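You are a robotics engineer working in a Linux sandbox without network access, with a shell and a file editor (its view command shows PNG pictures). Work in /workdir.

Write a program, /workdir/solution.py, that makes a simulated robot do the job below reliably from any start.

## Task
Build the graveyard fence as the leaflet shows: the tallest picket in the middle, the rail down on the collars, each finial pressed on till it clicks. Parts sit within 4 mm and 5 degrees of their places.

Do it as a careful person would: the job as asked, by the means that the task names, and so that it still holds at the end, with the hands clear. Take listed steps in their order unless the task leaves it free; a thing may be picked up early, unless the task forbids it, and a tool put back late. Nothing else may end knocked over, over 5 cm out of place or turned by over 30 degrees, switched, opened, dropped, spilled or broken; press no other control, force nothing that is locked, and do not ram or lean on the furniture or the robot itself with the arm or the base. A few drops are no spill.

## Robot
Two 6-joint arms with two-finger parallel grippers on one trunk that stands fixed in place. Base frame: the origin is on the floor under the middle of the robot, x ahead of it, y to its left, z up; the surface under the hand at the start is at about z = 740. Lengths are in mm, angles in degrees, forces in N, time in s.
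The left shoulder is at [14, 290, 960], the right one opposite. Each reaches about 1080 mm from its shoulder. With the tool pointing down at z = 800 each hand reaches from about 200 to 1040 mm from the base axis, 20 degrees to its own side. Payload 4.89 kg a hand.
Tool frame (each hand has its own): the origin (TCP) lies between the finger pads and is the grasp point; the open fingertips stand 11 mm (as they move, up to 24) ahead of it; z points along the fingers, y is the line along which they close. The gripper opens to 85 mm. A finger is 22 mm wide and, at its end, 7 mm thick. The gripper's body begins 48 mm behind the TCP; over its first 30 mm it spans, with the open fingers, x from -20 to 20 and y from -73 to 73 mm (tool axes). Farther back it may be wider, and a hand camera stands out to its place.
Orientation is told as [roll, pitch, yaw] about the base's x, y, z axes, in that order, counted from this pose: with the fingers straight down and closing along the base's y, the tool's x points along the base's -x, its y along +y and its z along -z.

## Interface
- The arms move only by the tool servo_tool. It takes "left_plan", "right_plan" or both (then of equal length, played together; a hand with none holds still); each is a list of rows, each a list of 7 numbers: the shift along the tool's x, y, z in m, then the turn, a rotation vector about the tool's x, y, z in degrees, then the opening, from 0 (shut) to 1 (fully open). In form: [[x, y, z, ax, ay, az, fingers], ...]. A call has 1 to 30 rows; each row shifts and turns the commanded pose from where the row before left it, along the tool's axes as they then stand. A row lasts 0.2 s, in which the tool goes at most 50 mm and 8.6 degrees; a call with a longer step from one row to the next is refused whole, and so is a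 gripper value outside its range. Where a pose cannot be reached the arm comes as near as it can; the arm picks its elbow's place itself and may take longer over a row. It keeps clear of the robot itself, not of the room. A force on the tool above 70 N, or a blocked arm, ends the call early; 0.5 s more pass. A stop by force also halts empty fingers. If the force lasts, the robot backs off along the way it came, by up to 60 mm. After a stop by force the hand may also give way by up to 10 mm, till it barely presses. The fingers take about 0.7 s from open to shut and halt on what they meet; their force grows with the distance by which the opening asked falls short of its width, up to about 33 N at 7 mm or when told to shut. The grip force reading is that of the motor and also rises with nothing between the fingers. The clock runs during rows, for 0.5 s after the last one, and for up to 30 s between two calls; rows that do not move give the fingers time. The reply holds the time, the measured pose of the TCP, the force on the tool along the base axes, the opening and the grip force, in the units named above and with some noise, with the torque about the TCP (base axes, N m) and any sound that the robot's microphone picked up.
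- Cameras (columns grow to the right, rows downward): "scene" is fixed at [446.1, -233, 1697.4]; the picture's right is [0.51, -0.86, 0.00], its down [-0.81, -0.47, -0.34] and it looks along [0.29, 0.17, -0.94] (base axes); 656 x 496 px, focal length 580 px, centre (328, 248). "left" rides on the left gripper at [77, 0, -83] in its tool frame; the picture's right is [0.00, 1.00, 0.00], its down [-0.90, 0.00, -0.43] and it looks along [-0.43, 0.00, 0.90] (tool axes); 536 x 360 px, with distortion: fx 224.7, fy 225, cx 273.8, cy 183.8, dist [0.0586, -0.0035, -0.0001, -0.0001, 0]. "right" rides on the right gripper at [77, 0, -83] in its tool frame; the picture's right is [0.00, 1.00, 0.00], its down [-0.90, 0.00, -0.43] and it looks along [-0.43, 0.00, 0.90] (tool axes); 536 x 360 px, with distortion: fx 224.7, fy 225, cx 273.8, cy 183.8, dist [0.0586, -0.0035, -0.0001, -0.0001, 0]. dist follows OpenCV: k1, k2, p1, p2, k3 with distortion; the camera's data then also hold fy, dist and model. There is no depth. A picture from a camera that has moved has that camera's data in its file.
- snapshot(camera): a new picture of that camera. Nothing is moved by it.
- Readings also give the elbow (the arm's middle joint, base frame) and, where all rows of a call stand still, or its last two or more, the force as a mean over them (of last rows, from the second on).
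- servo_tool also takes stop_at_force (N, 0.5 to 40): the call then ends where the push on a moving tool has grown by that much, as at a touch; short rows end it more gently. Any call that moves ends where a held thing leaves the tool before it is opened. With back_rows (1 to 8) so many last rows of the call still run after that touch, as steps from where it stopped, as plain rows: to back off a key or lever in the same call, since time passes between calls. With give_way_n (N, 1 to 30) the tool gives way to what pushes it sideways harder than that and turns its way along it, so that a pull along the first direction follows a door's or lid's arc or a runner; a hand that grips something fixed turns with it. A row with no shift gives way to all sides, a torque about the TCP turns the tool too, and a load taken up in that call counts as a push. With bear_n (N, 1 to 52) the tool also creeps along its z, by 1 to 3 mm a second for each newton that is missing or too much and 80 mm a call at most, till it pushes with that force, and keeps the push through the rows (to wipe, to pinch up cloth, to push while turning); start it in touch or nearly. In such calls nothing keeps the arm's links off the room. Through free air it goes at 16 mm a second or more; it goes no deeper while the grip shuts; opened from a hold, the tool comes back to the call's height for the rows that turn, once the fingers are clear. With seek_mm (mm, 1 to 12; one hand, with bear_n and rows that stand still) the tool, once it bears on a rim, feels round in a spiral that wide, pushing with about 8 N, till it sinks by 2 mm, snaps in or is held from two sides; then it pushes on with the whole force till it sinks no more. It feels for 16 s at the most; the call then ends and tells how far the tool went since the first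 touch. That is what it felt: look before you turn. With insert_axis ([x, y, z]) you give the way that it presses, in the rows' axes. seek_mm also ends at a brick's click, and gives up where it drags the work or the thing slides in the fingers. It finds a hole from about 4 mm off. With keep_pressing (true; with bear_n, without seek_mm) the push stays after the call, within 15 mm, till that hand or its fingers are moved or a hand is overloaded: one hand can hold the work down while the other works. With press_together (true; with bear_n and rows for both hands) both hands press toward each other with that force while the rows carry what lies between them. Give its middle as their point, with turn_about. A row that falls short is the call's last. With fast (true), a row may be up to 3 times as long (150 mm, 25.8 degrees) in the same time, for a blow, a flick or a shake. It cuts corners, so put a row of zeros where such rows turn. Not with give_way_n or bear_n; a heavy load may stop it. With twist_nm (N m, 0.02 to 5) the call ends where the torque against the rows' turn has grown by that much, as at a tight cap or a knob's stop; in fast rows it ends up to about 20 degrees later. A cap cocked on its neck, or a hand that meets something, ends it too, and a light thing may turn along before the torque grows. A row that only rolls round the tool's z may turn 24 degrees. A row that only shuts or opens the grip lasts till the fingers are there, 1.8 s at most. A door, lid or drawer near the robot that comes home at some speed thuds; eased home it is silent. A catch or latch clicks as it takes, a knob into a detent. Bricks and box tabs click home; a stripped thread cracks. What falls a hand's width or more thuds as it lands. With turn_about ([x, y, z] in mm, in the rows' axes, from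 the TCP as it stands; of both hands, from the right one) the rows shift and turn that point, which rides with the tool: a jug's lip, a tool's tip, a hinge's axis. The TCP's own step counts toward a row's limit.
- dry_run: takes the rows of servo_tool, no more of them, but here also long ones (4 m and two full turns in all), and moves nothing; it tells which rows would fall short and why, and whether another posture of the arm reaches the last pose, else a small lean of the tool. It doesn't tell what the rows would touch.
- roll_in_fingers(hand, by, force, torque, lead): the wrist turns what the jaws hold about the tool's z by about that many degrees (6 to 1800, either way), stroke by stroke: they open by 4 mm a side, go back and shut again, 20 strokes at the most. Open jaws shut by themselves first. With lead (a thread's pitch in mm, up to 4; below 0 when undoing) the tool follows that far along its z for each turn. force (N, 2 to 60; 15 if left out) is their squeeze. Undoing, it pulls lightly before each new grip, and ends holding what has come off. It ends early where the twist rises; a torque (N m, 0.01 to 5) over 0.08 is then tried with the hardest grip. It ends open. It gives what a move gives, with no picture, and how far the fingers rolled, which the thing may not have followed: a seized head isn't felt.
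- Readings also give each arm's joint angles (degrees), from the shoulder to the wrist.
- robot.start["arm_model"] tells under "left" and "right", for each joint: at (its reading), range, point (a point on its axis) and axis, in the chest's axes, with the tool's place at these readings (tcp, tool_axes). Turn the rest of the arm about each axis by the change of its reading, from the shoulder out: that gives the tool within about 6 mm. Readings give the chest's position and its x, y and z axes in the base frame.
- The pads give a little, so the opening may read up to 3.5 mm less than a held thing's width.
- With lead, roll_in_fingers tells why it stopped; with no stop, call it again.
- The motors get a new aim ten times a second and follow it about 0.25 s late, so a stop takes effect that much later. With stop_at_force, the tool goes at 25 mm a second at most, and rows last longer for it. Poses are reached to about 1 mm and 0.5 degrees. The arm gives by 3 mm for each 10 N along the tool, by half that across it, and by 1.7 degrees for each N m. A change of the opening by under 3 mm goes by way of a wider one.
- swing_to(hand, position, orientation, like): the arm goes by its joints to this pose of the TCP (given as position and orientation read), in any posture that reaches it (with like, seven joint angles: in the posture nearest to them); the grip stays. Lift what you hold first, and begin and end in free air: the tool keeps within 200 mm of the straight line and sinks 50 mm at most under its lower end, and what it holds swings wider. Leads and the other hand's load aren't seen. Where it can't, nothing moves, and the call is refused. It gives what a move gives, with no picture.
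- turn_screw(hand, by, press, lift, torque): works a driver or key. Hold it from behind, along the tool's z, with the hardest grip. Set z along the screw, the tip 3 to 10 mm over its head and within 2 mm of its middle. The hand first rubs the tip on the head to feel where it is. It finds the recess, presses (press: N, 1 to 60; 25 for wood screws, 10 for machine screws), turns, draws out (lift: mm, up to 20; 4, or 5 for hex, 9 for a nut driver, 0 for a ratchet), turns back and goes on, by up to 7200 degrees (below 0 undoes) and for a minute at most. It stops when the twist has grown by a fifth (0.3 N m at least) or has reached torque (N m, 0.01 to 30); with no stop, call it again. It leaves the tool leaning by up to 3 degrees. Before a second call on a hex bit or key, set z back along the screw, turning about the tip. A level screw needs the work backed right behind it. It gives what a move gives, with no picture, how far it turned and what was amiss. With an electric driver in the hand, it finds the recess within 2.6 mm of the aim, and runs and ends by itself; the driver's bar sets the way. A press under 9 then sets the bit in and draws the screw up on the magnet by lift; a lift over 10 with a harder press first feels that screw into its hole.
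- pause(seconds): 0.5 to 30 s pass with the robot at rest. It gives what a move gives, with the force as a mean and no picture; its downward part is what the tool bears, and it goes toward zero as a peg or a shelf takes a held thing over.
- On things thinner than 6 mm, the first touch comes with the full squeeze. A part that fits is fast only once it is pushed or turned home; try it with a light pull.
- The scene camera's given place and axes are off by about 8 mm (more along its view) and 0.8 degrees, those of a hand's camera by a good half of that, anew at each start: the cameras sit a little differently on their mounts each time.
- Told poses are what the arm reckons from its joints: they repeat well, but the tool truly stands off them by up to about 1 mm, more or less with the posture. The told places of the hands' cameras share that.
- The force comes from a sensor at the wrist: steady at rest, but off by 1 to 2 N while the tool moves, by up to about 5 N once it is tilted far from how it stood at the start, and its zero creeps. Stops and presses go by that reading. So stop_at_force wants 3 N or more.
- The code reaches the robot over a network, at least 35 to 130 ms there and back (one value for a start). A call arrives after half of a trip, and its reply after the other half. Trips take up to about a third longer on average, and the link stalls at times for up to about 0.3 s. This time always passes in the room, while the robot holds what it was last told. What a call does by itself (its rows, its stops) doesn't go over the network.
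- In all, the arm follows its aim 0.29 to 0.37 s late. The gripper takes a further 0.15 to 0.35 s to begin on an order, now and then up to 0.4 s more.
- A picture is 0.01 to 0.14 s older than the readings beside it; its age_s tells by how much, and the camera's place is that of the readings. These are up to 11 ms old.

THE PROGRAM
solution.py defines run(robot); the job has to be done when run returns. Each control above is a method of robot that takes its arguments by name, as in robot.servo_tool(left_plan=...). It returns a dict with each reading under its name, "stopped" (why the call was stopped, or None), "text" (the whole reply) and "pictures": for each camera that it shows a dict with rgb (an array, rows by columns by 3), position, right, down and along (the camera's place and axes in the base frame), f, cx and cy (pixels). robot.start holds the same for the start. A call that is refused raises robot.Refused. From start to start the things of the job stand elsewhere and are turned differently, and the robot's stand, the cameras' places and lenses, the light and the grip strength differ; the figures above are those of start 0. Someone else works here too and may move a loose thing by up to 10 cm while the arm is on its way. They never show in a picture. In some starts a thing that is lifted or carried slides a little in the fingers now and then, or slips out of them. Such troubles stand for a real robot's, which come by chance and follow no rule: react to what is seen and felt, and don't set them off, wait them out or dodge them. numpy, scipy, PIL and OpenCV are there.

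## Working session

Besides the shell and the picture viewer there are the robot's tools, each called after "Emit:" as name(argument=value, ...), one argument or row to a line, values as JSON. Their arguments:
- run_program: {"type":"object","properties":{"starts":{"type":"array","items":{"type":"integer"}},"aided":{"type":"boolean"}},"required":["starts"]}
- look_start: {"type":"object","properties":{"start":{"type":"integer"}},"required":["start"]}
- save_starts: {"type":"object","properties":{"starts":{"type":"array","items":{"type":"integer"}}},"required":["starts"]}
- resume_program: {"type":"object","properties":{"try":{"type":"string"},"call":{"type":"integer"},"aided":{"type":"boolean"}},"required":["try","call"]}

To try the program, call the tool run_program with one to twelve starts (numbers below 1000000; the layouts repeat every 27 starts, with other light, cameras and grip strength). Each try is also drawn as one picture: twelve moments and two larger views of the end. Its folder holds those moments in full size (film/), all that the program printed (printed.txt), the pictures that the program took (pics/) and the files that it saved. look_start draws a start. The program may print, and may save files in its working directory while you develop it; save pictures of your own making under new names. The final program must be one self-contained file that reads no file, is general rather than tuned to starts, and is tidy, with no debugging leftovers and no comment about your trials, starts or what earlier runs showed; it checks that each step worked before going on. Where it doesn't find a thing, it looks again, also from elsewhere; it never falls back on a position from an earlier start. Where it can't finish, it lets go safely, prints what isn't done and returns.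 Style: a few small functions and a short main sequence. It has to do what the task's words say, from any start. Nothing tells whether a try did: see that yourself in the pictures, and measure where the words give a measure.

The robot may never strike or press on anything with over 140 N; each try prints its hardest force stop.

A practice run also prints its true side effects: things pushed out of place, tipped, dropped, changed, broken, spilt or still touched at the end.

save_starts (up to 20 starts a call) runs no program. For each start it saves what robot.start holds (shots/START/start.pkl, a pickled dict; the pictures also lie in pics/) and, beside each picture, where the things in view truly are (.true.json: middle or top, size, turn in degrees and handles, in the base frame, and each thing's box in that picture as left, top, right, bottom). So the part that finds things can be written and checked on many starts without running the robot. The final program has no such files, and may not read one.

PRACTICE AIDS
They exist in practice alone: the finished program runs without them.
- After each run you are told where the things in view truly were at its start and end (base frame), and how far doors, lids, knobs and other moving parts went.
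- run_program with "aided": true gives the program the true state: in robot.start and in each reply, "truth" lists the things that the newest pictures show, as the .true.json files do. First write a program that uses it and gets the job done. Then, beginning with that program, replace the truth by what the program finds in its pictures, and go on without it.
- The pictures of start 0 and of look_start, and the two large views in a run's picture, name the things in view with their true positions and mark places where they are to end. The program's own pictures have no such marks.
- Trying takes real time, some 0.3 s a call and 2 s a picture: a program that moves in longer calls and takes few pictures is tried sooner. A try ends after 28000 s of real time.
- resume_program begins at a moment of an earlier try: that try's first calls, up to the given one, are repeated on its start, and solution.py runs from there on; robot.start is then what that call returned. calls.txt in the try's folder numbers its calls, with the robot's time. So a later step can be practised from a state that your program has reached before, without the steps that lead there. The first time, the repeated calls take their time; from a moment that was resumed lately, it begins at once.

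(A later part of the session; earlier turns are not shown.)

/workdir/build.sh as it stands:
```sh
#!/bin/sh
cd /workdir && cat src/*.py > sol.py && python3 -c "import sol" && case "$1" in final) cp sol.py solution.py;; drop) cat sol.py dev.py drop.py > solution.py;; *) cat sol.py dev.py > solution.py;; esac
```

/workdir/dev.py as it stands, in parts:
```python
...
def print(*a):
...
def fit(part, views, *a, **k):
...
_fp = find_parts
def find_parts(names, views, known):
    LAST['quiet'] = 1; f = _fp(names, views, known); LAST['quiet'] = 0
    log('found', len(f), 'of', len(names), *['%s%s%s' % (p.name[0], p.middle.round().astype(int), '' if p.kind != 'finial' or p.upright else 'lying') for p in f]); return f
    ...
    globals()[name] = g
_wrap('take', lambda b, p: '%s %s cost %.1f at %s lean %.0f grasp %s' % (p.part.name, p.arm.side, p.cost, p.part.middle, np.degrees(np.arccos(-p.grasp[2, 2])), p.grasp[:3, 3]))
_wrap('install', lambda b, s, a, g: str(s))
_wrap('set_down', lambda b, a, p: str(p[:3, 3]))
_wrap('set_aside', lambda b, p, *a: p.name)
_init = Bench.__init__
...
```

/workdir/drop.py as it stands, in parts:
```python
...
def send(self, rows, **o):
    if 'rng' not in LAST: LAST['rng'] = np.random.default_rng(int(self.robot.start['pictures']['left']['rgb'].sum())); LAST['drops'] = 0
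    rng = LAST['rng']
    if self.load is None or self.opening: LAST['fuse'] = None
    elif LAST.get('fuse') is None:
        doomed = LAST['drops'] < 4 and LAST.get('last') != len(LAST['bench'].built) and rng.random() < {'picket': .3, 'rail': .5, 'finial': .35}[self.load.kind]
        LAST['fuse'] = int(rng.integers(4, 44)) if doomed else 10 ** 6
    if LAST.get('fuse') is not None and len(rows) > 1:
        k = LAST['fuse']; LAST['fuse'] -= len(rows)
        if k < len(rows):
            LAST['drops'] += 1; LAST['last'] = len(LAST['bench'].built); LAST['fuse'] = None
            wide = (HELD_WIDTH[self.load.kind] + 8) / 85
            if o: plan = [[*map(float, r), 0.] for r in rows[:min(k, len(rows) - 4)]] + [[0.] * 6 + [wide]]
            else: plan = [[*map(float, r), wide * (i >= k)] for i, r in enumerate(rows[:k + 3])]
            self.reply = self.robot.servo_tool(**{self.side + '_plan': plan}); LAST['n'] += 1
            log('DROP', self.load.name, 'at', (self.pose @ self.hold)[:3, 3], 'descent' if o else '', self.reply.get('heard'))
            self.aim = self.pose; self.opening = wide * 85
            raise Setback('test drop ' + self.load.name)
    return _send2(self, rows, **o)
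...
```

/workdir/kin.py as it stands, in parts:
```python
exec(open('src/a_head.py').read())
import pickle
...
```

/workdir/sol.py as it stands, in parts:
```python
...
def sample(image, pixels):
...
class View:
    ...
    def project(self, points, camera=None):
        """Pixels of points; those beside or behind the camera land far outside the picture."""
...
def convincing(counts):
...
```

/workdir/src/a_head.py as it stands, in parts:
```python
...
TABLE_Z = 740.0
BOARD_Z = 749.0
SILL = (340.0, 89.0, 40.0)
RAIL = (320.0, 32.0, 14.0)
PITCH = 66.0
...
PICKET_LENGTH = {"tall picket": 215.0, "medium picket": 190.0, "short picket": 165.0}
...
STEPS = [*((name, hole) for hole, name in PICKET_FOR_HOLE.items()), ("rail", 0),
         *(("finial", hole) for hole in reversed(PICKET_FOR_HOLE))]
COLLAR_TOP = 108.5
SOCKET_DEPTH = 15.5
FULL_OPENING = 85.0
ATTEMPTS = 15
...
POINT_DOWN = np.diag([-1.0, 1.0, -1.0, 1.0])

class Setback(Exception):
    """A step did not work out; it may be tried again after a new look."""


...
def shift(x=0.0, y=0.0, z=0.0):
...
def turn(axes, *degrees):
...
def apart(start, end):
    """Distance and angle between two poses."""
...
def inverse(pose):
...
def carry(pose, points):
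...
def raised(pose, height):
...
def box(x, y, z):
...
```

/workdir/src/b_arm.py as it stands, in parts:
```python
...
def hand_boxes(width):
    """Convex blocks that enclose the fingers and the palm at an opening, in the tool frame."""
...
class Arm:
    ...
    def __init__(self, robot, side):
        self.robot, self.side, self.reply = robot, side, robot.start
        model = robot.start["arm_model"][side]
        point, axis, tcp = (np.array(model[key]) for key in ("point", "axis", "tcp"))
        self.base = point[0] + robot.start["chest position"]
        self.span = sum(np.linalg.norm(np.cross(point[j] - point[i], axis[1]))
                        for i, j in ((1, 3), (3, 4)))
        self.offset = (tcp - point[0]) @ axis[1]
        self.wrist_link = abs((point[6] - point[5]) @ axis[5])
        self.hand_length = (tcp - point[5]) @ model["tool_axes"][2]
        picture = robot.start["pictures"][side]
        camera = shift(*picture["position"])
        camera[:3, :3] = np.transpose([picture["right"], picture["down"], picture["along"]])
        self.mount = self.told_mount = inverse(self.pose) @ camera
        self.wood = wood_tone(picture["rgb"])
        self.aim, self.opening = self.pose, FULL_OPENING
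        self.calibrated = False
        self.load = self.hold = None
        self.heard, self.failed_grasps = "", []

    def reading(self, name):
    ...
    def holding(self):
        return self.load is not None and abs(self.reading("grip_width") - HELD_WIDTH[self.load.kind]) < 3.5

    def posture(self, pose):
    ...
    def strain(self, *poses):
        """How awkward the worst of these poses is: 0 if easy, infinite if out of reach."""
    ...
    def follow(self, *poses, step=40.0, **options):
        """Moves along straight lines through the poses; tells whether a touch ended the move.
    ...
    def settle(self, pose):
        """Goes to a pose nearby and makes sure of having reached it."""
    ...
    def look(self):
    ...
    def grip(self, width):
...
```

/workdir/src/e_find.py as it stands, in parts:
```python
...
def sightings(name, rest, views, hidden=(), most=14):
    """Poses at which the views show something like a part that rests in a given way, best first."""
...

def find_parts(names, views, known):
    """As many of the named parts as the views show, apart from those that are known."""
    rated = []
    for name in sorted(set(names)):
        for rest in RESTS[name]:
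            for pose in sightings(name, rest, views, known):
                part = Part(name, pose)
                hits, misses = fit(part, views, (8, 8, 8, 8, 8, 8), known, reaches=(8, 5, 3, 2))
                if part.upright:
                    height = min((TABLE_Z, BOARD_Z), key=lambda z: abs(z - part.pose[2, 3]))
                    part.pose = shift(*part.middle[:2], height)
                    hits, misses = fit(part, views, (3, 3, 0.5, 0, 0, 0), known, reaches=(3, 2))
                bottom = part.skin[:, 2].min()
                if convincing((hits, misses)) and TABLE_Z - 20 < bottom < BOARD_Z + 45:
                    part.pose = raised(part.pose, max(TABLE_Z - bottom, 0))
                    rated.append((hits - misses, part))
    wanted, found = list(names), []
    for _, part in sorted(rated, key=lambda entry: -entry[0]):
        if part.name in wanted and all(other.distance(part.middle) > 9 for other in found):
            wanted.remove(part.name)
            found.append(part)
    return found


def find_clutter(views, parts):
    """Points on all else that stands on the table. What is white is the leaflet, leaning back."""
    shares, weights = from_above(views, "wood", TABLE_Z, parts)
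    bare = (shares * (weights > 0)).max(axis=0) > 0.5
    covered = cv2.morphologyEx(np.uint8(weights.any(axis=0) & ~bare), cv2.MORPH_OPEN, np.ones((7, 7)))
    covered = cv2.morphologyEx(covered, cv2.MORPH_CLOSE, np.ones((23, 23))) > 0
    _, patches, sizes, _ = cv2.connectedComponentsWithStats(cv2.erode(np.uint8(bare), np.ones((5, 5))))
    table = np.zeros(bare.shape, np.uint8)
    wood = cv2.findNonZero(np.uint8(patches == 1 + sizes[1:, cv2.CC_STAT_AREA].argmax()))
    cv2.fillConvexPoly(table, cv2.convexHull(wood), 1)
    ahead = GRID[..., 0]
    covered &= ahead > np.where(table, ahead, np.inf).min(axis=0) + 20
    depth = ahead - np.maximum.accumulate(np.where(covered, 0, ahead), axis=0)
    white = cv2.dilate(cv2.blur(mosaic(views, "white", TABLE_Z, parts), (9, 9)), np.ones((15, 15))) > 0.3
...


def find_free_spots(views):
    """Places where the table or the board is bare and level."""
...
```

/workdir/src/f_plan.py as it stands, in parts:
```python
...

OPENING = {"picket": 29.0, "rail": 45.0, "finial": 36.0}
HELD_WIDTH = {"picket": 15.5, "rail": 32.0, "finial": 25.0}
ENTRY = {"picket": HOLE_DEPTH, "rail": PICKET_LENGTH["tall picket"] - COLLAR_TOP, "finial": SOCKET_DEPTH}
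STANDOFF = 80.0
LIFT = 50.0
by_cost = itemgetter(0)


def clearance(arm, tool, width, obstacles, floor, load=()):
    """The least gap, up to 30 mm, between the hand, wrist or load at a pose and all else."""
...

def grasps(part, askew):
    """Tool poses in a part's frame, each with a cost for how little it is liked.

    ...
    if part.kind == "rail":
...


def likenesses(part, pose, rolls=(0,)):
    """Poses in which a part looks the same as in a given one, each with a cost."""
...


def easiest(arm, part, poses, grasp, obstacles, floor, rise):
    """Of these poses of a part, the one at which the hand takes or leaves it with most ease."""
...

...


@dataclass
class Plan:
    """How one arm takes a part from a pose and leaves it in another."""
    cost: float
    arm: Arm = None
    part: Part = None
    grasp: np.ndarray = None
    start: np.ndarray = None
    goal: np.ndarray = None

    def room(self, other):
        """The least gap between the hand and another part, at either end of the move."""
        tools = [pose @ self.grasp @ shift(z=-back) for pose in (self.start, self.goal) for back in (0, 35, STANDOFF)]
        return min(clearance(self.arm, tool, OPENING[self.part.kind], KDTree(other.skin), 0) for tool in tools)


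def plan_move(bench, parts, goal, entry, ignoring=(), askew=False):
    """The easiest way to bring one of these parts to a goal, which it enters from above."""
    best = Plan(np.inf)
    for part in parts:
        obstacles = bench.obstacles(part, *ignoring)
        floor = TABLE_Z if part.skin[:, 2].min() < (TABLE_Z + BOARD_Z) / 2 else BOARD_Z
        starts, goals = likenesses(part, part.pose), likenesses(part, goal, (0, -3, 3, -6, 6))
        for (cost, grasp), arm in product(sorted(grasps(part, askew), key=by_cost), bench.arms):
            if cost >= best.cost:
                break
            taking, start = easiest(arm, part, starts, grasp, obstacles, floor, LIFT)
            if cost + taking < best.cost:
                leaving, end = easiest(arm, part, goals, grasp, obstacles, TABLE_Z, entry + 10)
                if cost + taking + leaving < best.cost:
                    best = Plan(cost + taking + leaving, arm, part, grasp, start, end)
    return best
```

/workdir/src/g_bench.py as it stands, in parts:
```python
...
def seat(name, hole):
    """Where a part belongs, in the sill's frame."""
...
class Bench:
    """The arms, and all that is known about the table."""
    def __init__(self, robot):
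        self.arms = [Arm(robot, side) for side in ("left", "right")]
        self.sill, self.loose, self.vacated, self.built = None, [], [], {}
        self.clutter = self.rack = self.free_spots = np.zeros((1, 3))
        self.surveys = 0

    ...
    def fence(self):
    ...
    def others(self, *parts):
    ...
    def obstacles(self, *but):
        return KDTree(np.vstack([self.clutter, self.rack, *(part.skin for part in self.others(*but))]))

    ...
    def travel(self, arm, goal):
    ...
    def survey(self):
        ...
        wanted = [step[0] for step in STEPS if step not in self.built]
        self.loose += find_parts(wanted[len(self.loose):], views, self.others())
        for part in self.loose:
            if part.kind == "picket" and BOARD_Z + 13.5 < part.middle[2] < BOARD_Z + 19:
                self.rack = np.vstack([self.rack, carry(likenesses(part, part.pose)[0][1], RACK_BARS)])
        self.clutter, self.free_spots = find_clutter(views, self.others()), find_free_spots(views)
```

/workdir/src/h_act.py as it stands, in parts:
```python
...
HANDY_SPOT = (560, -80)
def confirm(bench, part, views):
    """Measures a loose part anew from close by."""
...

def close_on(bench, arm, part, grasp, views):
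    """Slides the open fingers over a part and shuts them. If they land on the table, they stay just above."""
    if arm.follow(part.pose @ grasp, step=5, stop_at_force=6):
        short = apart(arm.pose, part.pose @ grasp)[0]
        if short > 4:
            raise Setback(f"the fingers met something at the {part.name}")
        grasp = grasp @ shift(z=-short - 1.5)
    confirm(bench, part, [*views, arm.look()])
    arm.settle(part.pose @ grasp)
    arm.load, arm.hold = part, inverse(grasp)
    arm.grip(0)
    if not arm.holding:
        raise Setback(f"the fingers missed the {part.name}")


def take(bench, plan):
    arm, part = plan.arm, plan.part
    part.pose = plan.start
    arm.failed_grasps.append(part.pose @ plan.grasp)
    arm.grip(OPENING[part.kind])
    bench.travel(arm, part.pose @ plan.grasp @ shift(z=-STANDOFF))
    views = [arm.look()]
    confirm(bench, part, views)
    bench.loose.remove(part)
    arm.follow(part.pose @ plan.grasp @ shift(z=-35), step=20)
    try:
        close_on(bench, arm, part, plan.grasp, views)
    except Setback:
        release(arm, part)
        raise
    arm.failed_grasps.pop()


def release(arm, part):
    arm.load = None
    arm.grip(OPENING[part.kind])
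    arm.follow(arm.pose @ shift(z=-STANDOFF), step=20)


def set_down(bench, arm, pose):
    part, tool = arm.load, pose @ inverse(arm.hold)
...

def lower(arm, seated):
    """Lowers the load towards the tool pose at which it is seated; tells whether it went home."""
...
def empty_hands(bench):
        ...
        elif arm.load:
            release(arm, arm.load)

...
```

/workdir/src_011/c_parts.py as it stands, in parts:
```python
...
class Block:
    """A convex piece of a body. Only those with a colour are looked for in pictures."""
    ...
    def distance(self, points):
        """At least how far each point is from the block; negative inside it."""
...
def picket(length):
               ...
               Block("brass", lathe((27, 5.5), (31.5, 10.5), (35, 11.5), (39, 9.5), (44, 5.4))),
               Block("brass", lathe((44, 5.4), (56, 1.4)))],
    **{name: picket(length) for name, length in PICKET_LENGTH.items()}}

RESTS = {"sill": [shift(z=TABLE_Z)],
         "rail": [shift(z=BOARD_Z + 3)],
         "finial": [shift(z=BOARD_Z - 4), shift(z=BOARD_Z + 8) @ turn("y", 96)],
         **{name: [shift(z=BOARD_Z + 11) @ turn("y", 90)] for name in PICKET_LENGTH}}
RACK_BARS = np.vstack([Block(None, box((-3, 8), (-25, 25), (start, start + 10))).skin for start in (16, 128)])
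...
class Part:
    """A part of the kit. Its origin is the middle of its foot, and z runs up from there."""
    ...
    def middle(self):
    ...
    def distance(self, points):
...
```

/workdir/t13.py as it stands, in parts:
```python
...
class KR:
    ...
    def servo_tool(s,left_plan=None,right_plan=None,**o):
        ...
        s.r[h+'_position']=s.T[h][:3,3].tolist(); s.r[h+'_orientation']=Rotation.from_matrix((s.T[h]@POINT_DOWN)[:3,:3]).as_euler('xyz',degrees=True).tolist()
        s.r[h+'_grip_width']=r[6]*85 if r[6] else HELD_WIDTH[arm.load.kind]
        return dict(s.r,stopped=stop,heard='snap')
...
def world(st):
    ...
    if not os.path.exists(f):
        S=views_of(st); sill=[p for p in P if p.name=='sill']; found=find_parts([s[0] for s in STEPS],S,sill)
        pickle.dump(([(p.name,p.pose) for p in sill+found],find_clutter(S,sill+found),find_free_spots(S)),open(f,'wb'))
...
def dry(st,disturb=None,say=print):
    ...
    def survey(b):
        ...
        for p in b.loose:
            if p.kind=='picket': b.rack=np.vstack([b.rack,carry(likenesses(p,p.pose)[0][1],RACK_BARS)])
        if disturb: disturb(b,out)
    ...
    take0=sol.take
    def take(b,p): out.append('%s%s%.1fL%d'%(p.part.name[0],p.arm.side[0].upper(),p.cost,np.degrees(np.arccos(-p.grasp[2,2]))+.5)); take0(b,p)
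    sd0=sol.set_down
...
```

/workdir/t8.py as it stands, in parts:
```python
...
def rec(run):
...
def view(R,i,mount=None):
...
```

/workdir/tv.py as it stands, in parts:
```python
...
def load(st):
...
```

View /workdir/v/m.png

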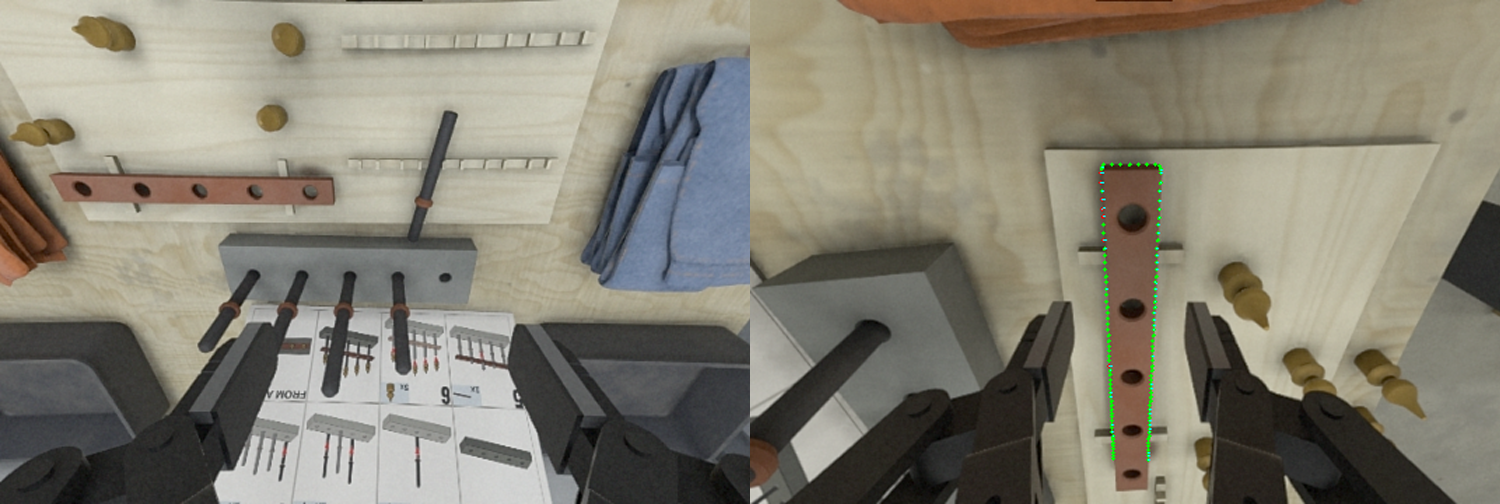

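```bash
cd /workdir && python3 - <<'E'
def sub(f,a,b):
    s=open(f).read(); assert s.count(a)==1,(f,a,s.count(a)); open(f,'w').write(s.replace(a,b))
# ---- arm
sub('src/b_arm.py','''        return self.load is not None and abs(self.reading("grip_width") - HELD_WIDTH[self.load.kind]) < 3.5
''','''        return self.load is not None and abs(self.reading("grip_width") / self.held_width - 1) < 0.22
''')
sub('src/b_arm.py','self.load = self.hold = None','self.load = self.hold = self.held_width = None')
# ---- planning
s=open('src/f_plan.py').read()
s=s.replace('''OPENING = {"picket": 29.0, "rail": 45.0, "finial": 36.0}
HELD_WIDTH = {"picket": 15.5, "rail": 32.0, "finial": 25.0}
''','').replace('STANDOFF = 80.0\n','PLAY = 12.0\nSTANDOFF = 80.0\n')
a=s.index('def grasps(part'); b=s.index('def likenesses')
s=s[:a]+'''@dataclass
class Grasp:
    """A tool pose in a part's frame, the part's width there, and a cost for how little it is liked."""
    cost: float
    pose: np.ndarray
    width: float

    def approach(self, pose):
        """Tool poses from the part at a pose back to where the hand starts."""
        return [pose @ self.pose @ shift(z=-back) for back in (0, 35, STANDOFF)]


def grasps(part, fetching):
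    """Ways to hold a part. One that is only fetched from an awkward spot may be held in more ways."""
    if part.kind == "rail":
        rolls = (0, -12, 12, -24, 24) if fetching else (0,)
        for out, roll, ahead in product((112, 128, 145, 75, 30), rolls, (18, 21)):
            cost = (out / 150 if fetching else abs(out - 112) / 12) + abs(roll) / 8 + (ahead - 18) / 2
            place = shift(-out, 0, RAIL[2] / 2) @ turn("yx", -4, roll)
            yield Grasp(cost, place @ POINT_DOWN @ shift(z=-ahead), RAIL[1])
        return
    if part.kind == "picket":
        width, heights, leans, aheads = 16, (72, 82, 58), (50, 43, 58, 66, 74), (15, 18, 20.5)
        heights += (132, 35, 152) if fetching else ()
    else:
        width, heights, leans, aheads = 25, (19,), (25, 12, 38, 0, 50, 62, 75), (18, 20.5)
    for height, lean, ahead in product(heights, leans + ((90, 110, 130) if fetching else ()), aheads):
        cost = 0.05 * abs(height - heights[0]) + 0.025 * abs(lean - leans[0]) + 0.25 * (ahead - aheads[0])
        yield Grasp(cost, shift(z=height) @ turn("y", -lean) @ POINT_DOWN @ shift(z=-ahead), width)
    if part.kind == "finial" and fetching and not part.upright:
        plumb = shift(z=FINIAL_HEIGHT / 2) @ turn("y", -np.degrees(np.arccos(part.pose[2, 2]))) @ POINT_DOWN
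        for side, lean, ahead in product((-90, 90), (10, 18), np.arange(5, 14, 1.5)):
            yield Grasp(2 + ahead / 3, plumb @ turn("ZY", side, -lean) @ shift(z=-ahead), FINIAL_HEIGHT)


'''+s[b:]
a=s.index('def easiest')
s=s[:a]+'''def easiest(arm, poses, grasp, obstacles, floor, rise):
    """Of these poses of a part, the one at which the hand takes or leaves it with most ease."""
    def tools(pose):
        return [*grasp.approach(pose), raised(pose @ grasp.pose, rise)]

    fingers = carry(grasp.pose, np.vstack(hand_boxes(grasp.width) + hand_boxes(grasp.width + PLAY)))
    rated = [(cost + arm.strain(*tools(pose)) + arm.doubt(pose @ grasp.pose), pose) for cost, pose in poses
             if (pose @ grasp.pose)[2, 2] < -0.2 and carry(pose, fingers)[:, 2].min() > floor + 0.5]
    best = np.inf, None
    for cost, pose in sorted(rated, key=by_cost):
        if cost >= best[0]:
            break
        least = np.inf
        for tool in tools(pose):
            if least > 1.5:
                least = min(least, clearance(arm, tool, grasp.width + PLAY, obstacles, floor - 12))
        if least > 1.5:
            best = min(best, (cost + (max(14 - least, 0) / 5) ** 2, pose), key=by_cost)
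    return best


@dataclass
class Plan:
    """How one arm takes a part from a pose and leaves it in another."""
    cost: float
    arm: Arm = None
    part: Part = None
    grasp: Grasp = None
    start: np.ndarray = None
    goal: np.ndarray = None

    def room(self, other):
        """The least gap between the hand and another part, at either end of the move."""
        return min(clearance(self.arm, tool, self.grasp.width + PLAY, KDTree(other.skin), 0)
                   for tool in self.grasp.approach(self.start) + self.grasp.approach(self.goal))


def plan_move(bench, parts, goal, ignoring=(), fetching=False):
    """The easiest way to bring one of these parts to a goal, which it enters from above."""
    best = Plan(np.inf)
    for part in parts:
        obstacles = bench.obstacles(part, *ignoring)
        floor = TABLE_Z if part.skin[:, 2].min() < (TABLE_Z + BOARD_Z) / 2 else BOARD_Z
        starts, goals = likenesses(part, part.pose), likenesses(part, goal, (0, -3, 3, -6, 6))
        rise = 25 if fetching else ENTRY[part.kind] + 10
        for grasp, arm in product(sorted(grasps(part, fetching), key=lambda grasp: grasp.cost), bench.arms):
            if grasp.cost >= best.cost:
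                break
            taking, start = easiest(arm, starts, grasp, obstacles, floor, LIFT)
            if grasp.cost + taking < best.cost:
                leaving, end = easiest(arm, goals, grasp, obstacles, TABLE_Z, rise)
                if grasp.cost + taking + leaving < best.cost:
                    best = Plan(grasp.cost + taking + leaving, arm, part, grasp, start, end)
    return best


'''
open('src/f_plan.py','w').write(s)
sub('src/a_head.py','SOCKET_DEPTH = 15.5\n','FINIAL_HEIGHT = 56.0\nSOCKET_DEPTH = 15.5\n')
sub('src/c_parts.py','(56, 1.4)','(FINIAL_HEIGHT, 1.4)')

# ---- handling
s=open('src/h_act.py').read()
a=s.index('def close_on'); b=s.index('def lower')
s=s[:a]+'''def close_on(bench, arm, part, grasp, views):
    """Slides the open fingers over a part and shuts them. If they land on wood, they stay just above it."""
    if arm.follow(part.pose @ grasp, step=5, stop_at_force=6):
        short = apart(arm.pose, part.pose @ grasp)[0]
        if short > 7:
            raise Setback(f"the fingers met something at the {part.name}")
        grasp = grasp @ shift(z=-short - 1)
    confirm(bench, part, [*views, arm.look()])
    arm.settle(part.pose @ grasp)
    arm.load, arm.hold = part, inverse(grasp)
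    arm.grip(0)
    if not arm.holding:
        raise Setback(f"the fingers missed the {part.name}")


def take(bench, plan):
    arm, part, grasp = plan.arm, plan.part, plan.grasp
    part.pose, arm.held_width = plan.start, grasp.width
    arm.failed_grasps.append(part.pose @ grasp.pose)
    arm.grip(grasp.width + PLAY)
    bench.travel(arm, grasp.approach(part.pose)[2])
    views = [arm.look()]
    confirm(bench, part, views)
    bench.loose.remove(part)
    arm.follow(grasp.approach(part.pose)[1], step=20)
    try:
        close_on(bench, arm, part, grasp.pose, views)
    except Setback:
        release(arm)
        raise
    arm.failed_grasps.pop()


def release(arm):
    arm.load = None
    arm.grip(arm.held_width + PLAY)
    arm.follow(arm.pose @ shift(z=-STANDOFF), step=20)


def set_down(bench, arm, pose):
    part, tool = arm.load, pose @ inverse(arm.hold)
    bench.travel(arm, raised(tool, 25))
    if not arm.follow(raised(tool, -20), step=4, stop_at_force=4):
        raise Setback(f"nothing bears the {part.name} there")
    part.pose = arm.pose @ arm.hold
    release(arm)
    bench.loose.append(part)


def resting_places(bench, part, plans):
    """Poses in which a part could be left, clear of all else: where its like has been, or on bare wood."""
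    spots, obstacles = KDTree(bench.free_spots), bench.obstacles(part, *bench.rack)
    from_all, from_sill = (40, 110) if part.kind == "finial" else (8, 20)

    def clear(pose):
        moved = Part(part.name, pose)
        return (obstacles.query(moved.skin[::5])[0].min() > from_all
                and bench.sill.distance(moved.skin).min() > from_sill
                and all(plan.room(moved) > 20 for plan in plans))

    yield from filter(clear, (old.pose for old in bench.vacated if old.name == part.name))
    nearby = sorted(bench.free_spots, key=lambda spot: np.hypot(*(spot - HANDY_SPOT)))[:500]
    lying = [turn("z", yaw) @ rest for rest in RESTS[part.name][-1:] for yaw in (0, -90, 90)]
    as_it_is = [turn("z", yaw) @ part.pose for yaw in (0, -45, 45)]
    for rest in RESTS[part.name][:-1] + lying + as_it_is:
        skin = Part(part.name, rest).skin
        centred, chosen = shift(*-skin[:, :2].mean(axis=0), BOARD_Z - skin[:, 2].min()), []
        for spot in nearby:
            if (len(chosen) < 2 and all(np.hypot(*(spot - other)) > 60 for other in chosen)
                    and spots.query(carry(centred, skin[::5])[:, :2] + spot)[0].max() < 35
                    and clear(shift(*spot) @ centred @ rest)):
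                chosen.append(spot)
                yield shift(*spot) @ centred @ rest


def set_aside(bench, part, place=None, plans=()):
    """Moves a part out of the way of some plans, or to where it can be taken for its place from.

    Tells whether that could be done."""
    for goal in resting_places(bench, part, plans):
        plan = plan_move(bench, [part], goal, fetching=True)
        if plan.arm and (place is None or plan_move(bench, [Part(part.name, goal)], place, [part]).cost < 6):
            take(bench, plan)
            plan.arm.follow(raised(plan.arm.pose, LIFT), step=12)
            set_down(bench, plan.arm, plan.goal)
            return True
    return False


def perched(part, place):
    """Whether a loose part already sits over its place in the fence."""
    return np.hypot(*(part.pose - place)[:2, 3]) < 6 and abs(part.pose[2, 2]) > 0.95


def choose_plan(bench, name, place):
    """A plan to bring a part to its place. What stands in the way, or lies badly, is first moved."""
    for moves_left in 3, 2, 1, 0:
        parts = [part for part in bench.loose if part.name == name]
        if not parts:
            raise Setback(f"no {name} is in sight")
        parts = [part for part in parts if perched(part, place)] or parts
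        finials = [part for part in bench.loose if part.name == "finial"]
        plan = plan_move(bench, parts, place)
        free = plan_move(bench, parts, place, finials) if moves_left and plan.cost > 4 else plan
        if free.cost + 3.5 < plan.cost:
            hindrance = min((part for part in finials if part is not free.part), key=free.room)
            if set_aside(bench, hindrance, plans=[free]):
                continue
        if plan.arm:
            return plan
        if not (moves_left and any(set_aside(bench, part, place) for part in parts)):
            raise Setback(f"the {name} cannot be brought to its place")


'''+s[b:]
s=s.replace('release(arm, part)','release(arm)').replace('release(arm, arm.load)','release(arm)')
open('src/h_act.py','w').write(s)

# ---- rack as parts
sub('src/c_parts.py','''    **{name: picket(length)''','''    "rack": [Block(None, box((-3, 8), (-25, 25), (start, start + 10))) for start in (16, 128)],
    **{name: picket(length)''')
s=open('src/c_parts.py').read(); a=s.index('RACK_BARS'); b=s.index('\n',a); open('src/c_parts.py','w').write(s[:a]+s[b+1:])
s=open('src/g_bench.py').read()
s=s.replace('self.sill, self.loose, self.vacated, self.built = None, [], [], {}','self.sill, self.built = None, {}\n        self.loose, self.rack, self.vacated = [], [], []')
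s=s.replace('self.clutter = self.rack = self.free_spots = np.zeros((1, 3))','self.clutter = self.free_spots = np.zeros((1, 3))')
s=s.replace('''        return KDTree(np.vstack([self.clutter, self.rack, *(part.skin for part in self.others(*but))]))''','''        parts = self.others(*but) + [part for part in self.rack if part not in but]
        return KDTree(np.vstack([self.clutter, *(part.skin for part in parts)]))''')
s=s.replace('''        for part in self.loose:
            if part.kind == "picket" and BOARD_Z + 13.5 < part.middle[2] < BOARD_Z + 19:
                self.rack = np.vstack([self.rack, carry(likenesses(part, part.pose)[0][1], RACK_BARS)])
''','''        self.rack = self.rack or [Part("rack", likenesses(part, part.pose)[0][1]) for part in self.loose
                                  if part.kind == "picket" and abs(part.middle[2] - RACK_Z) < 3]
''')
open('src/g_bench.py','w').write(s)
sub('src/a_head.py','BOARD_Z = 749.0\n','BOARD_Z = 749.0\nRACK_Z = 765.0\n')

# ---- finding
s=open('src/e_find.py').read()
a=s.index('def find_parts'); b=s.index('def find_clutter')
s=s[:a]+'''def shows_colours(part, views):
    """Whether each piece of a part has its proper colour in some view."""
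    def share(block, view):
        inside = carry(part.pose, (block.corners + block.corners.mean(axis=0)) / 2)
        return sample(view.shares[block.colour], view.project(inside)[None]).mean()

    return all(max(share(block, view) for view in views) > 0.3 for block in part.blocks if block.colour)


def verify(part, views, known):
    """Fits a sighted part to the views and tells how well it is borne out: 0 if not."""
    hits, misses = fit(part, views, (8, 8, 8, 8, 8, 8), known, reaches=(8, 5, 3, 2))
    if part.upright:
        floor = min((TABLE_Z, BOARD_Z, TABLE_Z + SILL[2]), key=lambda z: abs(z - part.pose[2, 3]))
        part.pose = shift(*part.middle[:2], floor)
    if hits > misses / 2:
        leeway = (3, 3, 0.5, 0, 0, 0) if part.upright else (3, 3, 3, 8, 8, 8)
        hits, misses = fit(part, views, leeway, known, reaches=(4, 3, 2))
    bottom = part.skin[:, 2].min()
    if not (convincing((hits, misses)) and TABLE_Z - 20 < bottom < BOARD_Z + 45 and shows_colours(part, views)):
        return 0
    part.pose = raised(part.pose, max(TABLE_Z - bottom, 0))
    return hits - misses


def find_parts(names, views, known, searches=((0, ()),)):
    """As many of the named parts as the views show, apart from those that are known.

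    Each search has a height above the usual one and a list of parts to be masked out."""
    rated = []
    for name, (height, hidden) in product(sorted(set(names)), searches):
        for rest in RESTS[name]:
            for pose in sightings(name, raised(rest, height), views, hidden):
                part = Part(name, pose)
                rated.append((-verify(part, views, known), part))
    wanted, found = list(names), []
    for doubt, part in sorted(rated, key=by_cost):
        if doubt < 0 and part.name in wanted and all(other.distance(part.middle) > 9 for other in found):
            wanted.remove(part.name)
            found.append(part)
    return found


'''+s[b:]
open('src/e_find.py','w').write(s)
sub('src/g_bench.py','''        self.loose += find_parts(wanted[len(self.loose):], views, self.others())
''','''        searches = [(0, self.others())]
        if self.surveys > 1:
            searches += [(height, self.others(self.sill)) for height in (0, 30)]
        self.loose += find_parts(wanted[len(self.loose):], views, self.others(), searches)
''')
sub('src/f_plan.py','by_cost = itemgetter(0)\n','')
sub('src/a_head.py','''

class Setback''','''by_cost = itemgetter(0)


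class Setback''')
s=open('src/a_head.py').read(); open('src/a_head.py','w').write(s.replace('1.0])\n\nby_cost','1.0])\nby_cost'))
# dev + tests
sub('dev.py','def find_parts(names, views, known):','def find_parts(names, views, known, *a):'); sub('dev.py','_fp(names, views, known)','_fp(names, views, known, *a)')
sub('dev.py',"-p.grasp[2, 2])), p.grasp[:3, 3]))","-p.grasp.pose[2, 2])), (p.grasp.pose[:3, 3], p.grasp.width)))")
sub('dev.py',"lambda b, p, *a: p.name","lambda b, p, *a: p.name")
sub('drop.py','HELD_WIDTH[self.load.kind]','self.held_width')
sub('t13.py','HELD_WIDTH[arm.load.kind]','arm.held_width'); sub('t13.py','-p.grasp[2,2]','-p.grasp.pose[2,2]')
sub('t13.py',"b.rack=np.vstack([b.rack,carry(likenesses(p,p.pose)[0][1],RACK_BARS)])","b.rack.append(Part('rack',likenesses(p,p.pose)[0][1]))")
sub('t13.py',"find_parts([s[0] for s in STEPS],S,sill)","find_parts([s[0] for s in STEPS],S,sill,[(0,sill)])")
E
./build.sh && python3 t13.py 0 1 5 17 & 
cd /workdir; cat > t21.py <<'E'
"""offline re-survey of recorded drop states: t21.py RUN [which]"""
from t13 import *
def surveys(R):
    return [i for i,r in enumerate(R) if r['side']=='left' and r['w']>80 and r['T'][2,3]>1065 and abs(r['T'][0,3]-520)<50 and r['T'][1,3]>180 and r['T'][2,2]<-.999 and i+7<len(R)]
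def state(run,R,i):
    M={s:[r for r in R if r['side']==s][-1]['mount'] for s in('left','right')}
    S=[view(R,j,M[R[j]['side']]) for j in range(i,i+7)]
    b=Bench(KR(0)); P=view(R,i+7 if i else 15).parts; b.sill=P[0]
    for s in STEPS:
        if any(p.name==s[0] and apart(p.pose,b.sill.pose@seat(*s))[0]<1 for p in P): b.built[s]=Part(s[0],b.sill.pose@seat(*s))
    first=[p for r in R[:20] for p in r['parts']][-12:]; first=[Part(*p) for p in R[16]['parts']]
    b.rack=[Part('rack',likenesses(p,p.pose)[0][1]) for p in first if p.kind=='picket']
    b.vacated=[p for p in first if p.name!='sill']
    want=[s[0] for s in STEPS if s not in b.built]; t0=time.time()
    b.loose=find_parts(want,S,b.others(),[(0,b.others())]+([(h,b.others(b.sill)) for h in(0,30)] if i else []))
    T={str(t):t for v in S for t in v.truth}.values(); out=[]
    for p in b.loose:
        c=carry(p.pose,(0,0,{'rail':7,'finial':28}.get(p.name) or PICKET_LENGTH[p.name]/2)); t=min([t for t in T if p.name in t['name']],key=lambda t:np.linalg.norm(c-t['centre']))
        e=np.linalg.norm(c-t['centre']); tl=np.degrees(np.arccos(np.clip(p.pose[2,2],-1,1)))
        if e>2.5 or (p.kind!='rail' and abs(tl-t['tilt'])>5): out.append('%s err %s tilt %d/%d'%(p.name,(c-t['centre']).round(1),tl,t['tilt']))
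    print(run,i,'found',len(b.loose),'of',len(want),*out,'%.0fs'%(time.time()-t0),flush=True)
    b.clutter,b.free_spots=find_clutter(S,b.others()),find_free_spots(S)
    return b,S
if __name__=='__main__':
    for run in sys.argv[1:]:
        R=rec(run)
        for i in surveys(R): state(run,R,i)
E
sleep 8; python3 t21.py 012_start41 012_start46; wait
```

```text
012_start41 0 found 11 of 11 20s
0 tL0.7L58 mR3.1L66 mL0.9L58 sR4.3L66 sL0.5L58 rR5.0L4 fR0.6L25 fR0.8L25 fR1.0L25 fR0.7L25 fR0.6L25 <The fence is built.> rows 1034 19s
1 fL0.3L25 down[516, -66] tL0.6L58 mR0.8L58 mL0.6L58 sR0.5L58 sL0.2L50 rL1.1L4 fR0.6L25 fR0.5L25 fR0.7L25 fR0.6L25 fL0.8L25 <The fence is built.> rows 1126 8s
5 fR6.4L96 down[529, -120] tL0.6L58 mL0.6L58 mR1.3L58 sL0.2L50 sR1.2L58 rL1.2L4 fL0.6L25 fR0.6L25 fL0.7L25 fR0.6L25 fR2.3L62 <The fence is built.> rows 1214 9s
17 fR0.6L12 down[570, -84] tL0.6L58 mR0.8L58 mL0.6L58 sL0.5L50 sL0.4L58 rR1.4L4 fL0.6L25 fR0.6L25 fR0.7L25 fR0.6L25 fR0.9L12 <The fence is built.> rows 1115 9s
012_start41 38 found 7 of 7 35s
012_start41 52 found 7 of 7 43s
012_start41 66 found 7 of 7 40s
012_start41 74 found 7 of 7 short picket err [ 1.8 -3.6  0. ] tilt 89/88 39s
012_start41 89 found 6 of 6 29s
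012_start41 125 found 1 of 1 17s
012_start41 134 found 1 of 1 16s
012_start41 142 found 1 of 1 7s
012_start46 0 found 11 of 11 23s
012_start46 23 found 10 of 10 44s
012_start46 36 found 9 of 9 37s
012_start46 44 found 9 of 9 41s
012_start46 52 found 9 of 9 41s
012_start46 60 found 9 of 9 45s
012_start46 69 found 9 of 9 50s
Still running in the background as job /tmp/bash_jobs.1000/cf4c7cbe0e93 (pid 4896).
```

```bash
cd /workdir && kill -- -$(cat /tmp/bash_jobs.1000/cf4c7cbe0e93/pid) 2>/dev/null; cat > t22.py <<'E'
"""kinematic recovery from a recorded drop state: t22.py RUN:IDX ..."""
from t21 import *
import t13
for a in sys.argv[1:]:
    run,i=a.split(':'); f=f'v/state_{run}_{i}.pkl'
    if not os.path.exists(f):
        R=rec(run); i=surveys(R)[int(i)]; b,S=state(run,R,i)
        pickle.dump(dict(sill=b.sill,built=b.built,loose=b.loose,rack=b.rack,vacated=b.vacated,clutter=b.clutter,free_spots=b.free_spots),open(f,'wb'))
    D=pickle.load(open(f,'rb'))
    def disturb(b,out):
        vars(b).update(D); b.vacated=[p for p in b.vacated if all(apart(p.pose,q.pose)[0]>20 for q in b.loose)]
    dry(0,disturb,say=lambda *x:print(a,*x[1:],flush=True))
E
(timeout 500 python3 t22.py 012_start31:-1 012_start35:-1 012_start41:-1 &  timeout 500 python3 t22.py 012_start46:-1 012_start41:1 012_start38:3; wait)
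```

```text
012_start31 128 found 1 of 1 7s
012_start31:-1 fL9.3L96 down[529, -102] fR2.5L75 <The fence is built.> rows 220 6s
012_start35 128 found 1 of 1 7s
012_start46 85 found 9 of 9 46s
012_start46:-1 mR9.9L110 down[451, 57] <Setback: no free way for the right hand> down[690, -100] mR11.5L130 down[636, 204] <Setback: no free way for the right hand> down[690, -100] <Setback: the medium picket cannot be brought to its place> rows 136 50s
012_start35:-1 <Setback: the finial cannot be brought to its place> <Setback: the finial cannot be brought to its place> <Setback: the finial cannot be brought to its place> rows 0 89s
012_start41 142 found 1 of 1 5s
012_start41 38 found 7 of 7 37s
012_start41:1 sR3.8L90 down[598, -55] sR1.5L58 rR1.5L4 fR0.6L25 fR0.5L25 fR0.6L25 fR0.5L25 fR0.6L25 <The fence is built.> rows 668 6s
012_start38 59 found 6 of 6 30s
012_start38:3 rR7.0L13 down[734, -153] rR1.5L4 fR0.6L25 fR0.5L25 fR0.6L25 fR0.6L25 fR0.6L25 <The fence is built.> rows 552 5s
012_start41:-1 <Setback: the finial cannot be brought to its place> <Setback: the finial cannot be brought to its place> <Setback: the finial cannot be brought to its place> rows 0 74s
```

```bash
cd /workdir && cat > t23.py <<'E'
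from t21 import *
for f in sys.argv[1:]:
    b=Bench(KR(0)); vars(b).update(pickle.load(open(f'v/state_{f}.pkl','rb'))); p=b.loose[0]; print(f,p.pose,p.skin[:,2].min(),carry(inverse(b.sill.pose),p.middle))
    ob=b.obstacles(p); best=[]
    for g in grasps(p,True):
        if g.width<50: continue
        for c,pose in likenesses(p,p.pose):
            T=pose@g.pose; F=carry(T,np.vstack(hand_boxes(g.width)+hand_boxes(g.width+PLAY)))[:,2].min()
            if T[0,2]>0: best.append((min(clearance(b.arms[1],t,g.width+PLAY,ob,728) for t in g.approach(pose)),F,np.degrees(np.arccos(-T[2,2])),b.arms[1].strain(T),clearance(b.arms[1],T,g.width+PLAY,KDTree(b.sill.skin),700),clearance(b.arms[1],T,g.width+PLAY,KDTree(b.clutter),700)))
    print(np.array(sorted(best,reverse=True))[::2][:12])
E
python3 t23.py 012_start35_-1 012_start41_-1
```

```text
012_start35_-1 [[ -0.15   0.98   0.14 675.99]
 [  0.28   0.18  -0.94 -63.47]
 [ -0.95  -0.1   -0.3  761.48]
 [  0.     0.     0.     1.  ]] 740.0 [-19.7   57.75  14.87]
[[ -0.15 741.13  29.43   0.1   -0.15  30.  ]
 [ -1.22 740.7   21.43   0.09  -1.22  30.  ]
 [ -1.54 737.9   21.43   0.09  -1.54  30.  ]
 [ -1.68 738.52  29.43   0.1   -1.68  30.  ]
 [ -2.   735.91  29.43   0.1   -2.    30.  ]
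 [ -2.54 744.04  10.     0.08  -2.54  30.  ]
 [ -2.54 741.36  18.     0.08  -2.54  30.  ]
 [ -2.57 738.51  18.     0.08  -2.57  30.  ]
 [ -2.96 742.56  10.     0.08  -2.96  30.  ]
 [ -3.08 734.6   29.43   0.1   -3.08  30.  ]
 [ -3.11 739.6   10.     0.08  -3.11  30.  ]
 [ -3.29 735.65  18.     0.08  -3.29  30.  ]]
012_start41_-1 [[   0.01    0.99    0.14  823.49]
 [   0.44    0.12   -0.89 -103.47]
 [  -0.9     0.07   -0.43  769.41]
 [   0.      0.      0.      1.  ]] 743.972102775919 [-41.34  58.57  19.73]
[[ -0.73 745.43  28.81   0.07  -0.73  30.  ]
 [ -0.8  745.    20.81   0.06  -0.8   30.  ]
 [ -1.17 744.12  28.81   0.07  -1.17  30.  ]
 [ -1.17 741.49  28.81   0.07  -1.17  30.  ]
 [ -2.16 742.2   20.81   0.06  -2.16  30.  ]
 [ -2.5  738.86  28.81   0.07  -2.5   30.  ]
 [ -2.66 745.67  18.     0.06  -2.66  30.  ]
 [ -3.25 747.09  18.     0.06  -3.25  30.  ]
 [ -3.31 742.82  18.     0.06  -3.31  30.  ]
 [ -3.69 746.87  10.     0.06  -3.69  30.  ]
 [ -3.95 743.91  10.     0.06  -3.95  30.  ]
 [ -4.12 739.96  18.     0.06  -4.12  30.  ]]
```

```bash
cd /workdir && python3 - <<'E'
def sub(f,a,b):
    s=open(f).read(); assert s.count(a)==1,(f,a,s.count(a)); open(f,'w').write(s.replace(a,b))
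sub('src/f_plan.py','''        for side, lean, ahead in product((-90, 90), (10, 18), np.arange(5, 14, 1.5)):
            yield Grasp(2 + ahead / 3, plumb @ turn("ZY", side, -lean) @ shift(z=-ahead), FINIAL_HEIGHT)
''','''        for side, skew, aside, ahead in product((-90, 90), (0, -8, 8), (0, 2, 4, 6), np.arange(5, 14, 1.5)):
            pose = plumb @ turn("ZY", side + skew, -16) @ shift(aside, 0, -ahead)
            yield Grasp(1.2 * aside + abs(skew) / 16 + ahead / 2, pose, FINIAL_HEIGHT)
''')
E
./build.sh; (timeout 400 python3 t22.py 012_start31:-1 012_start35:-1 &  timeout 400 python3 t22.py 012_start41:-1; wait); for s in 31 35 41; do grep -n -B6 -m1 "PRINT Setback: the finial" runs/012_start$s/log.txt | grep -E "send|look" | tail -2 | cut -c1-100; done; sed -n 2,4p runs/012_start31/calls.txt | cut -c1-150; grep -A12 "^DROP finial at . 824" runs/012_start41/log.txt | grep send | cut -c1-80
```

```text
012_start31:-1 fL9.6L96 down[529, -102] fR2.5L75 <The fence is built.> rows 221 14s
012_start41:-1 fR15.8L117 down[601, -120] fR3.7L62 <The fence is built.> rows 199 21s
012_start35:-1 fR14.4L109 down[511, -84] fR2.5L75 <The fence is built.> rows 198 18s
680-   send 327 r 5  t677 [ 666.1 -161.1  962.3] F [2.2 2.1 0.2] w 36.0  
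682-  look 103 call 328
643-   send 310 r 5  t649 [ 647.  -161.6  962.7] F [1.7 2.4 3.1] w 36.0  
645-  look 95 call 311
936-   send 450 r 16  t986 [ 745.9 -107.7  820.8] F [-1.5 -1.8  1.4] w 36.3  
938-  look 133 call 451
2 5.8 s servo_tool
3 5.8 s snapshot
4 9.2 s servo_tool
```

Emit:
save_starts(
  starts=[31,35,41,46],
)

```text
shots/31: start.pkl, pics/000_scene.true.json, pics/000_right.true.json, pics/000_left.true.json
shots/35: start.pkl, pics/000_scene.true.json, pics/000_right.true.json, pics/000_left.true.json
shots/41: start.pkl, pics/000_scene.true.json, pics/000_right.true.json, pics/000_left.true.json
shots/46: start.pkl, pics/000_scene.true.json, pics/000_right.true.json, pics/000_left.true.json
```

```bash
cd /workdir && cat > resume.py <<'E'


# ================= practice only: go on from a recorded state
ATTEMPTS = 5
_init3 = Bench.__init__
def init(self, robot):
    now = robot.pause(seconds=0.5)
    D = min(pickle.load(open('/workdir/v/resume.pkl', 'rb')), key=lambda d: abs(d['clock'] - now['clock']))
    class Proxy:
        start = pickle.load(open('/workdir/shots/%d/start.pkl' % D['start'], 'rb'))
        def __getattr__(s, n): return getattr(robot, n)
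    _init3(self, Proxy())
    for arm in self.arms:
        arm.reply = now; arm.aim = arm.pose; arm.mount = D['mount'][arm.side]; arm.calibrated = True; arm.opening = round(arm.reading('grip_width'))
    self.sill = Part(*D['sill']); self.built = {k: Part(*v) for k, v in D['built'].items()}
    self.rack = [Part(*p) for p in D['rack']]; self.vacated = [Part(*p) for p in D['vacated']]; self.clutter = D['clutter']; self.surveys = 1; LAST['n'] = 0
Bench.__init__ = init
E
cat > mkres.py <<'E'
"""mkres.py RUN:IDX:CALL ... -> v/resume.pkl"""
from t21 import *
out=[]
for a in sys.argv[1:]:
    run,i,call=a.split(':'); D=pickle.load(open(f'v/state_{run}_{i}.pkl','rb')); R=rec(run); T=lambda p:(p.name,p.pose)
    clock=[float(l.split()[1]) for l in open(f'runs/{run}/calls.txt') if l.split()[0]==call][0]
    out.append(dict(clock=clock,start=int(run.split('start')[1]),mount={s:[r for r in R if r['side']==s][-1]['mount'] for s in('left','right')},sill=T(D['sill']),built={k:T(v) for k,v in D['built'].items()},rack=[T(p) for p in D['rack']],vacated=[T(p) for p in D['vacated'] if all(apart(p.pose,q.pose)[0]>20 for q in D['loose'])],clutter=D['clutter'])); print(a,clock)
pickle.dump(out,open('v/resume.pkl','wb'))
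E
sed -i 's/drop) cat/resume) cat sol.py dev.py resume.py > solution.py;; drop) cat/' build.sh; grep -n "look" runs/012_start41/log.txt | sed -n '135,136p'; python3 mkres.py 012_start31:-1:336 012_start35:-1:319 012_start41:-1:456 && ./build.sh resume
```

```text
945:  look 134 call 454
948:  look 135 call 456
012_start31:-1:336 700.0
012_start35:-1:319 668.2
012_start41:-1:456 998.8
```

Emit:
resume_program(
  try="012_start31",
  call=336,
  aided=true,
)

```text
start 31: the program ran to its end; ended at 813 s after 51 calls; force stops 0; side effects: none; picture: runs/014_start31/film.png
truly, at the start (base frame, mm): fence sill middle [761.0, -84.0, 760.0], turned -89.0 degrees; short picket middle [531.0, 95.0, 765.0], turned -90.0 degrees; medium picket middle [543.0, -5.0, 765.0], turned -90.0 degrees; tall picket middle [556.0, 145.0, 765.0], turned -90.0 degrees; medium picket middle [543.0, 45.0, 765.0], turned -90.0 degrees; short picket middle [531.0, -55.0, 765.0], turned -90.0 degrees; fence rail middle [619.0, -259.0, 764.0], turned -90.0 degrees; finial middle [464.0, -110.0, 777.0], turned 48.0 degrees; finial middle [684.0, -326.0, 768.0], turned 124.0 degrees; finial middle [562.0, -297.0, 777.0], turned -62.0 degrees; finial middle [434.0, -440.0, 768.0], turned -163.0 degrees; finial middle [488.0, -162.0, 777.0], turned 64.0 degrees; blue jeans middle [620.0, 328.0, 804.0], its own corners (two of the hem, then the upper outer ends) [[576.0, 243.0, 807.0], [552.0, 265.0, 808.0], [715.0, 310.0, 812.0], [713.0, 297.0, 819.0]], the middle of its top edge [721.0, 419.0, 809.0], 25% lying open; orange t-shirt middle [601.0, -572.0, 793.0], its own corners (two of the hem, then the upper outer ends) [[722.0, -551.0, 795.0], [718.0, -616.0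, 790.0], [631.0, -643.0, 791.0], [636.0, -500.0, 793.0]], the middle of its top edge [727.0, -572.0, 789.0], 27% lying open; folded blue jeans middle [611.0, 329.0, 779.0], turned -89.0 degrees; folded orange t-shirt middle [611.0, -578.0, 771.0], turned -89.0 degrees
truly, at the end (base frame, mm): fence sill middle [761.0, -84.0, 760.0], turned -89.0 degrees; short picket middle [758.0, 48.0, 831.0], turned -69.0 degrees; medium picket middle [762.0, -150.0, 844.0], turned -84.0 degrees; tall picket middle [760.0, -84.0, 857.0], turned -118.0 degrees; medium picket middle [759.0, -18.0, 844.0], turned -85.0 degrees; short picket middle [763.0, -216.0, 831.0], turned -85.0 degrees; fence rail middle [760.0, -84.0, 864.0], turned -89.0 degrees; finial middle [759.0, -18.0, 951.0], turned -7.0 degrees; finial middle [758.0, -84.0, 976.0], turned 57.0 degrees; finial middle [758.0, 48.0, 926.0], turned -43.0 degrees; finial middle [762.0, -150.0, 951.0], turned 98.0 degrees; finial middle [763.0, -216.0, 926.0], turned 13.0 degrees; orange t-shirt middle [601.0, -572.0, 793.0], its own corners (two of the hem, then the upper outer ends) [[722.0, -551.0, 795.0], [718.0, -616.0, 790.0], [631.0, -643.0, 791.0], [636.0, -500.0, 793.0]], the middle of its top edge [727.0, -572.0, 789.0], 27% lying open; folded orange t-shirt middle [611.0, -578.0, 771.0], turned -89.0 degrees; folded orange t-shirt middle [619.0, -573.0, 750.0], turned -91.0 degrees; blue jeans middle [620.0, 328.0, 804.0], its own corners (two of the hem, then the upper outer ends) [[576.0, 243.0, 807.0], [552.0, 265.0, 808.0], [715.0, 310.0, 812.0], [713.0, 297.0, 819.0]], the middle of its top edge [721.0, 419.0, 809.0], 25% lying open
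The fence is built.
```

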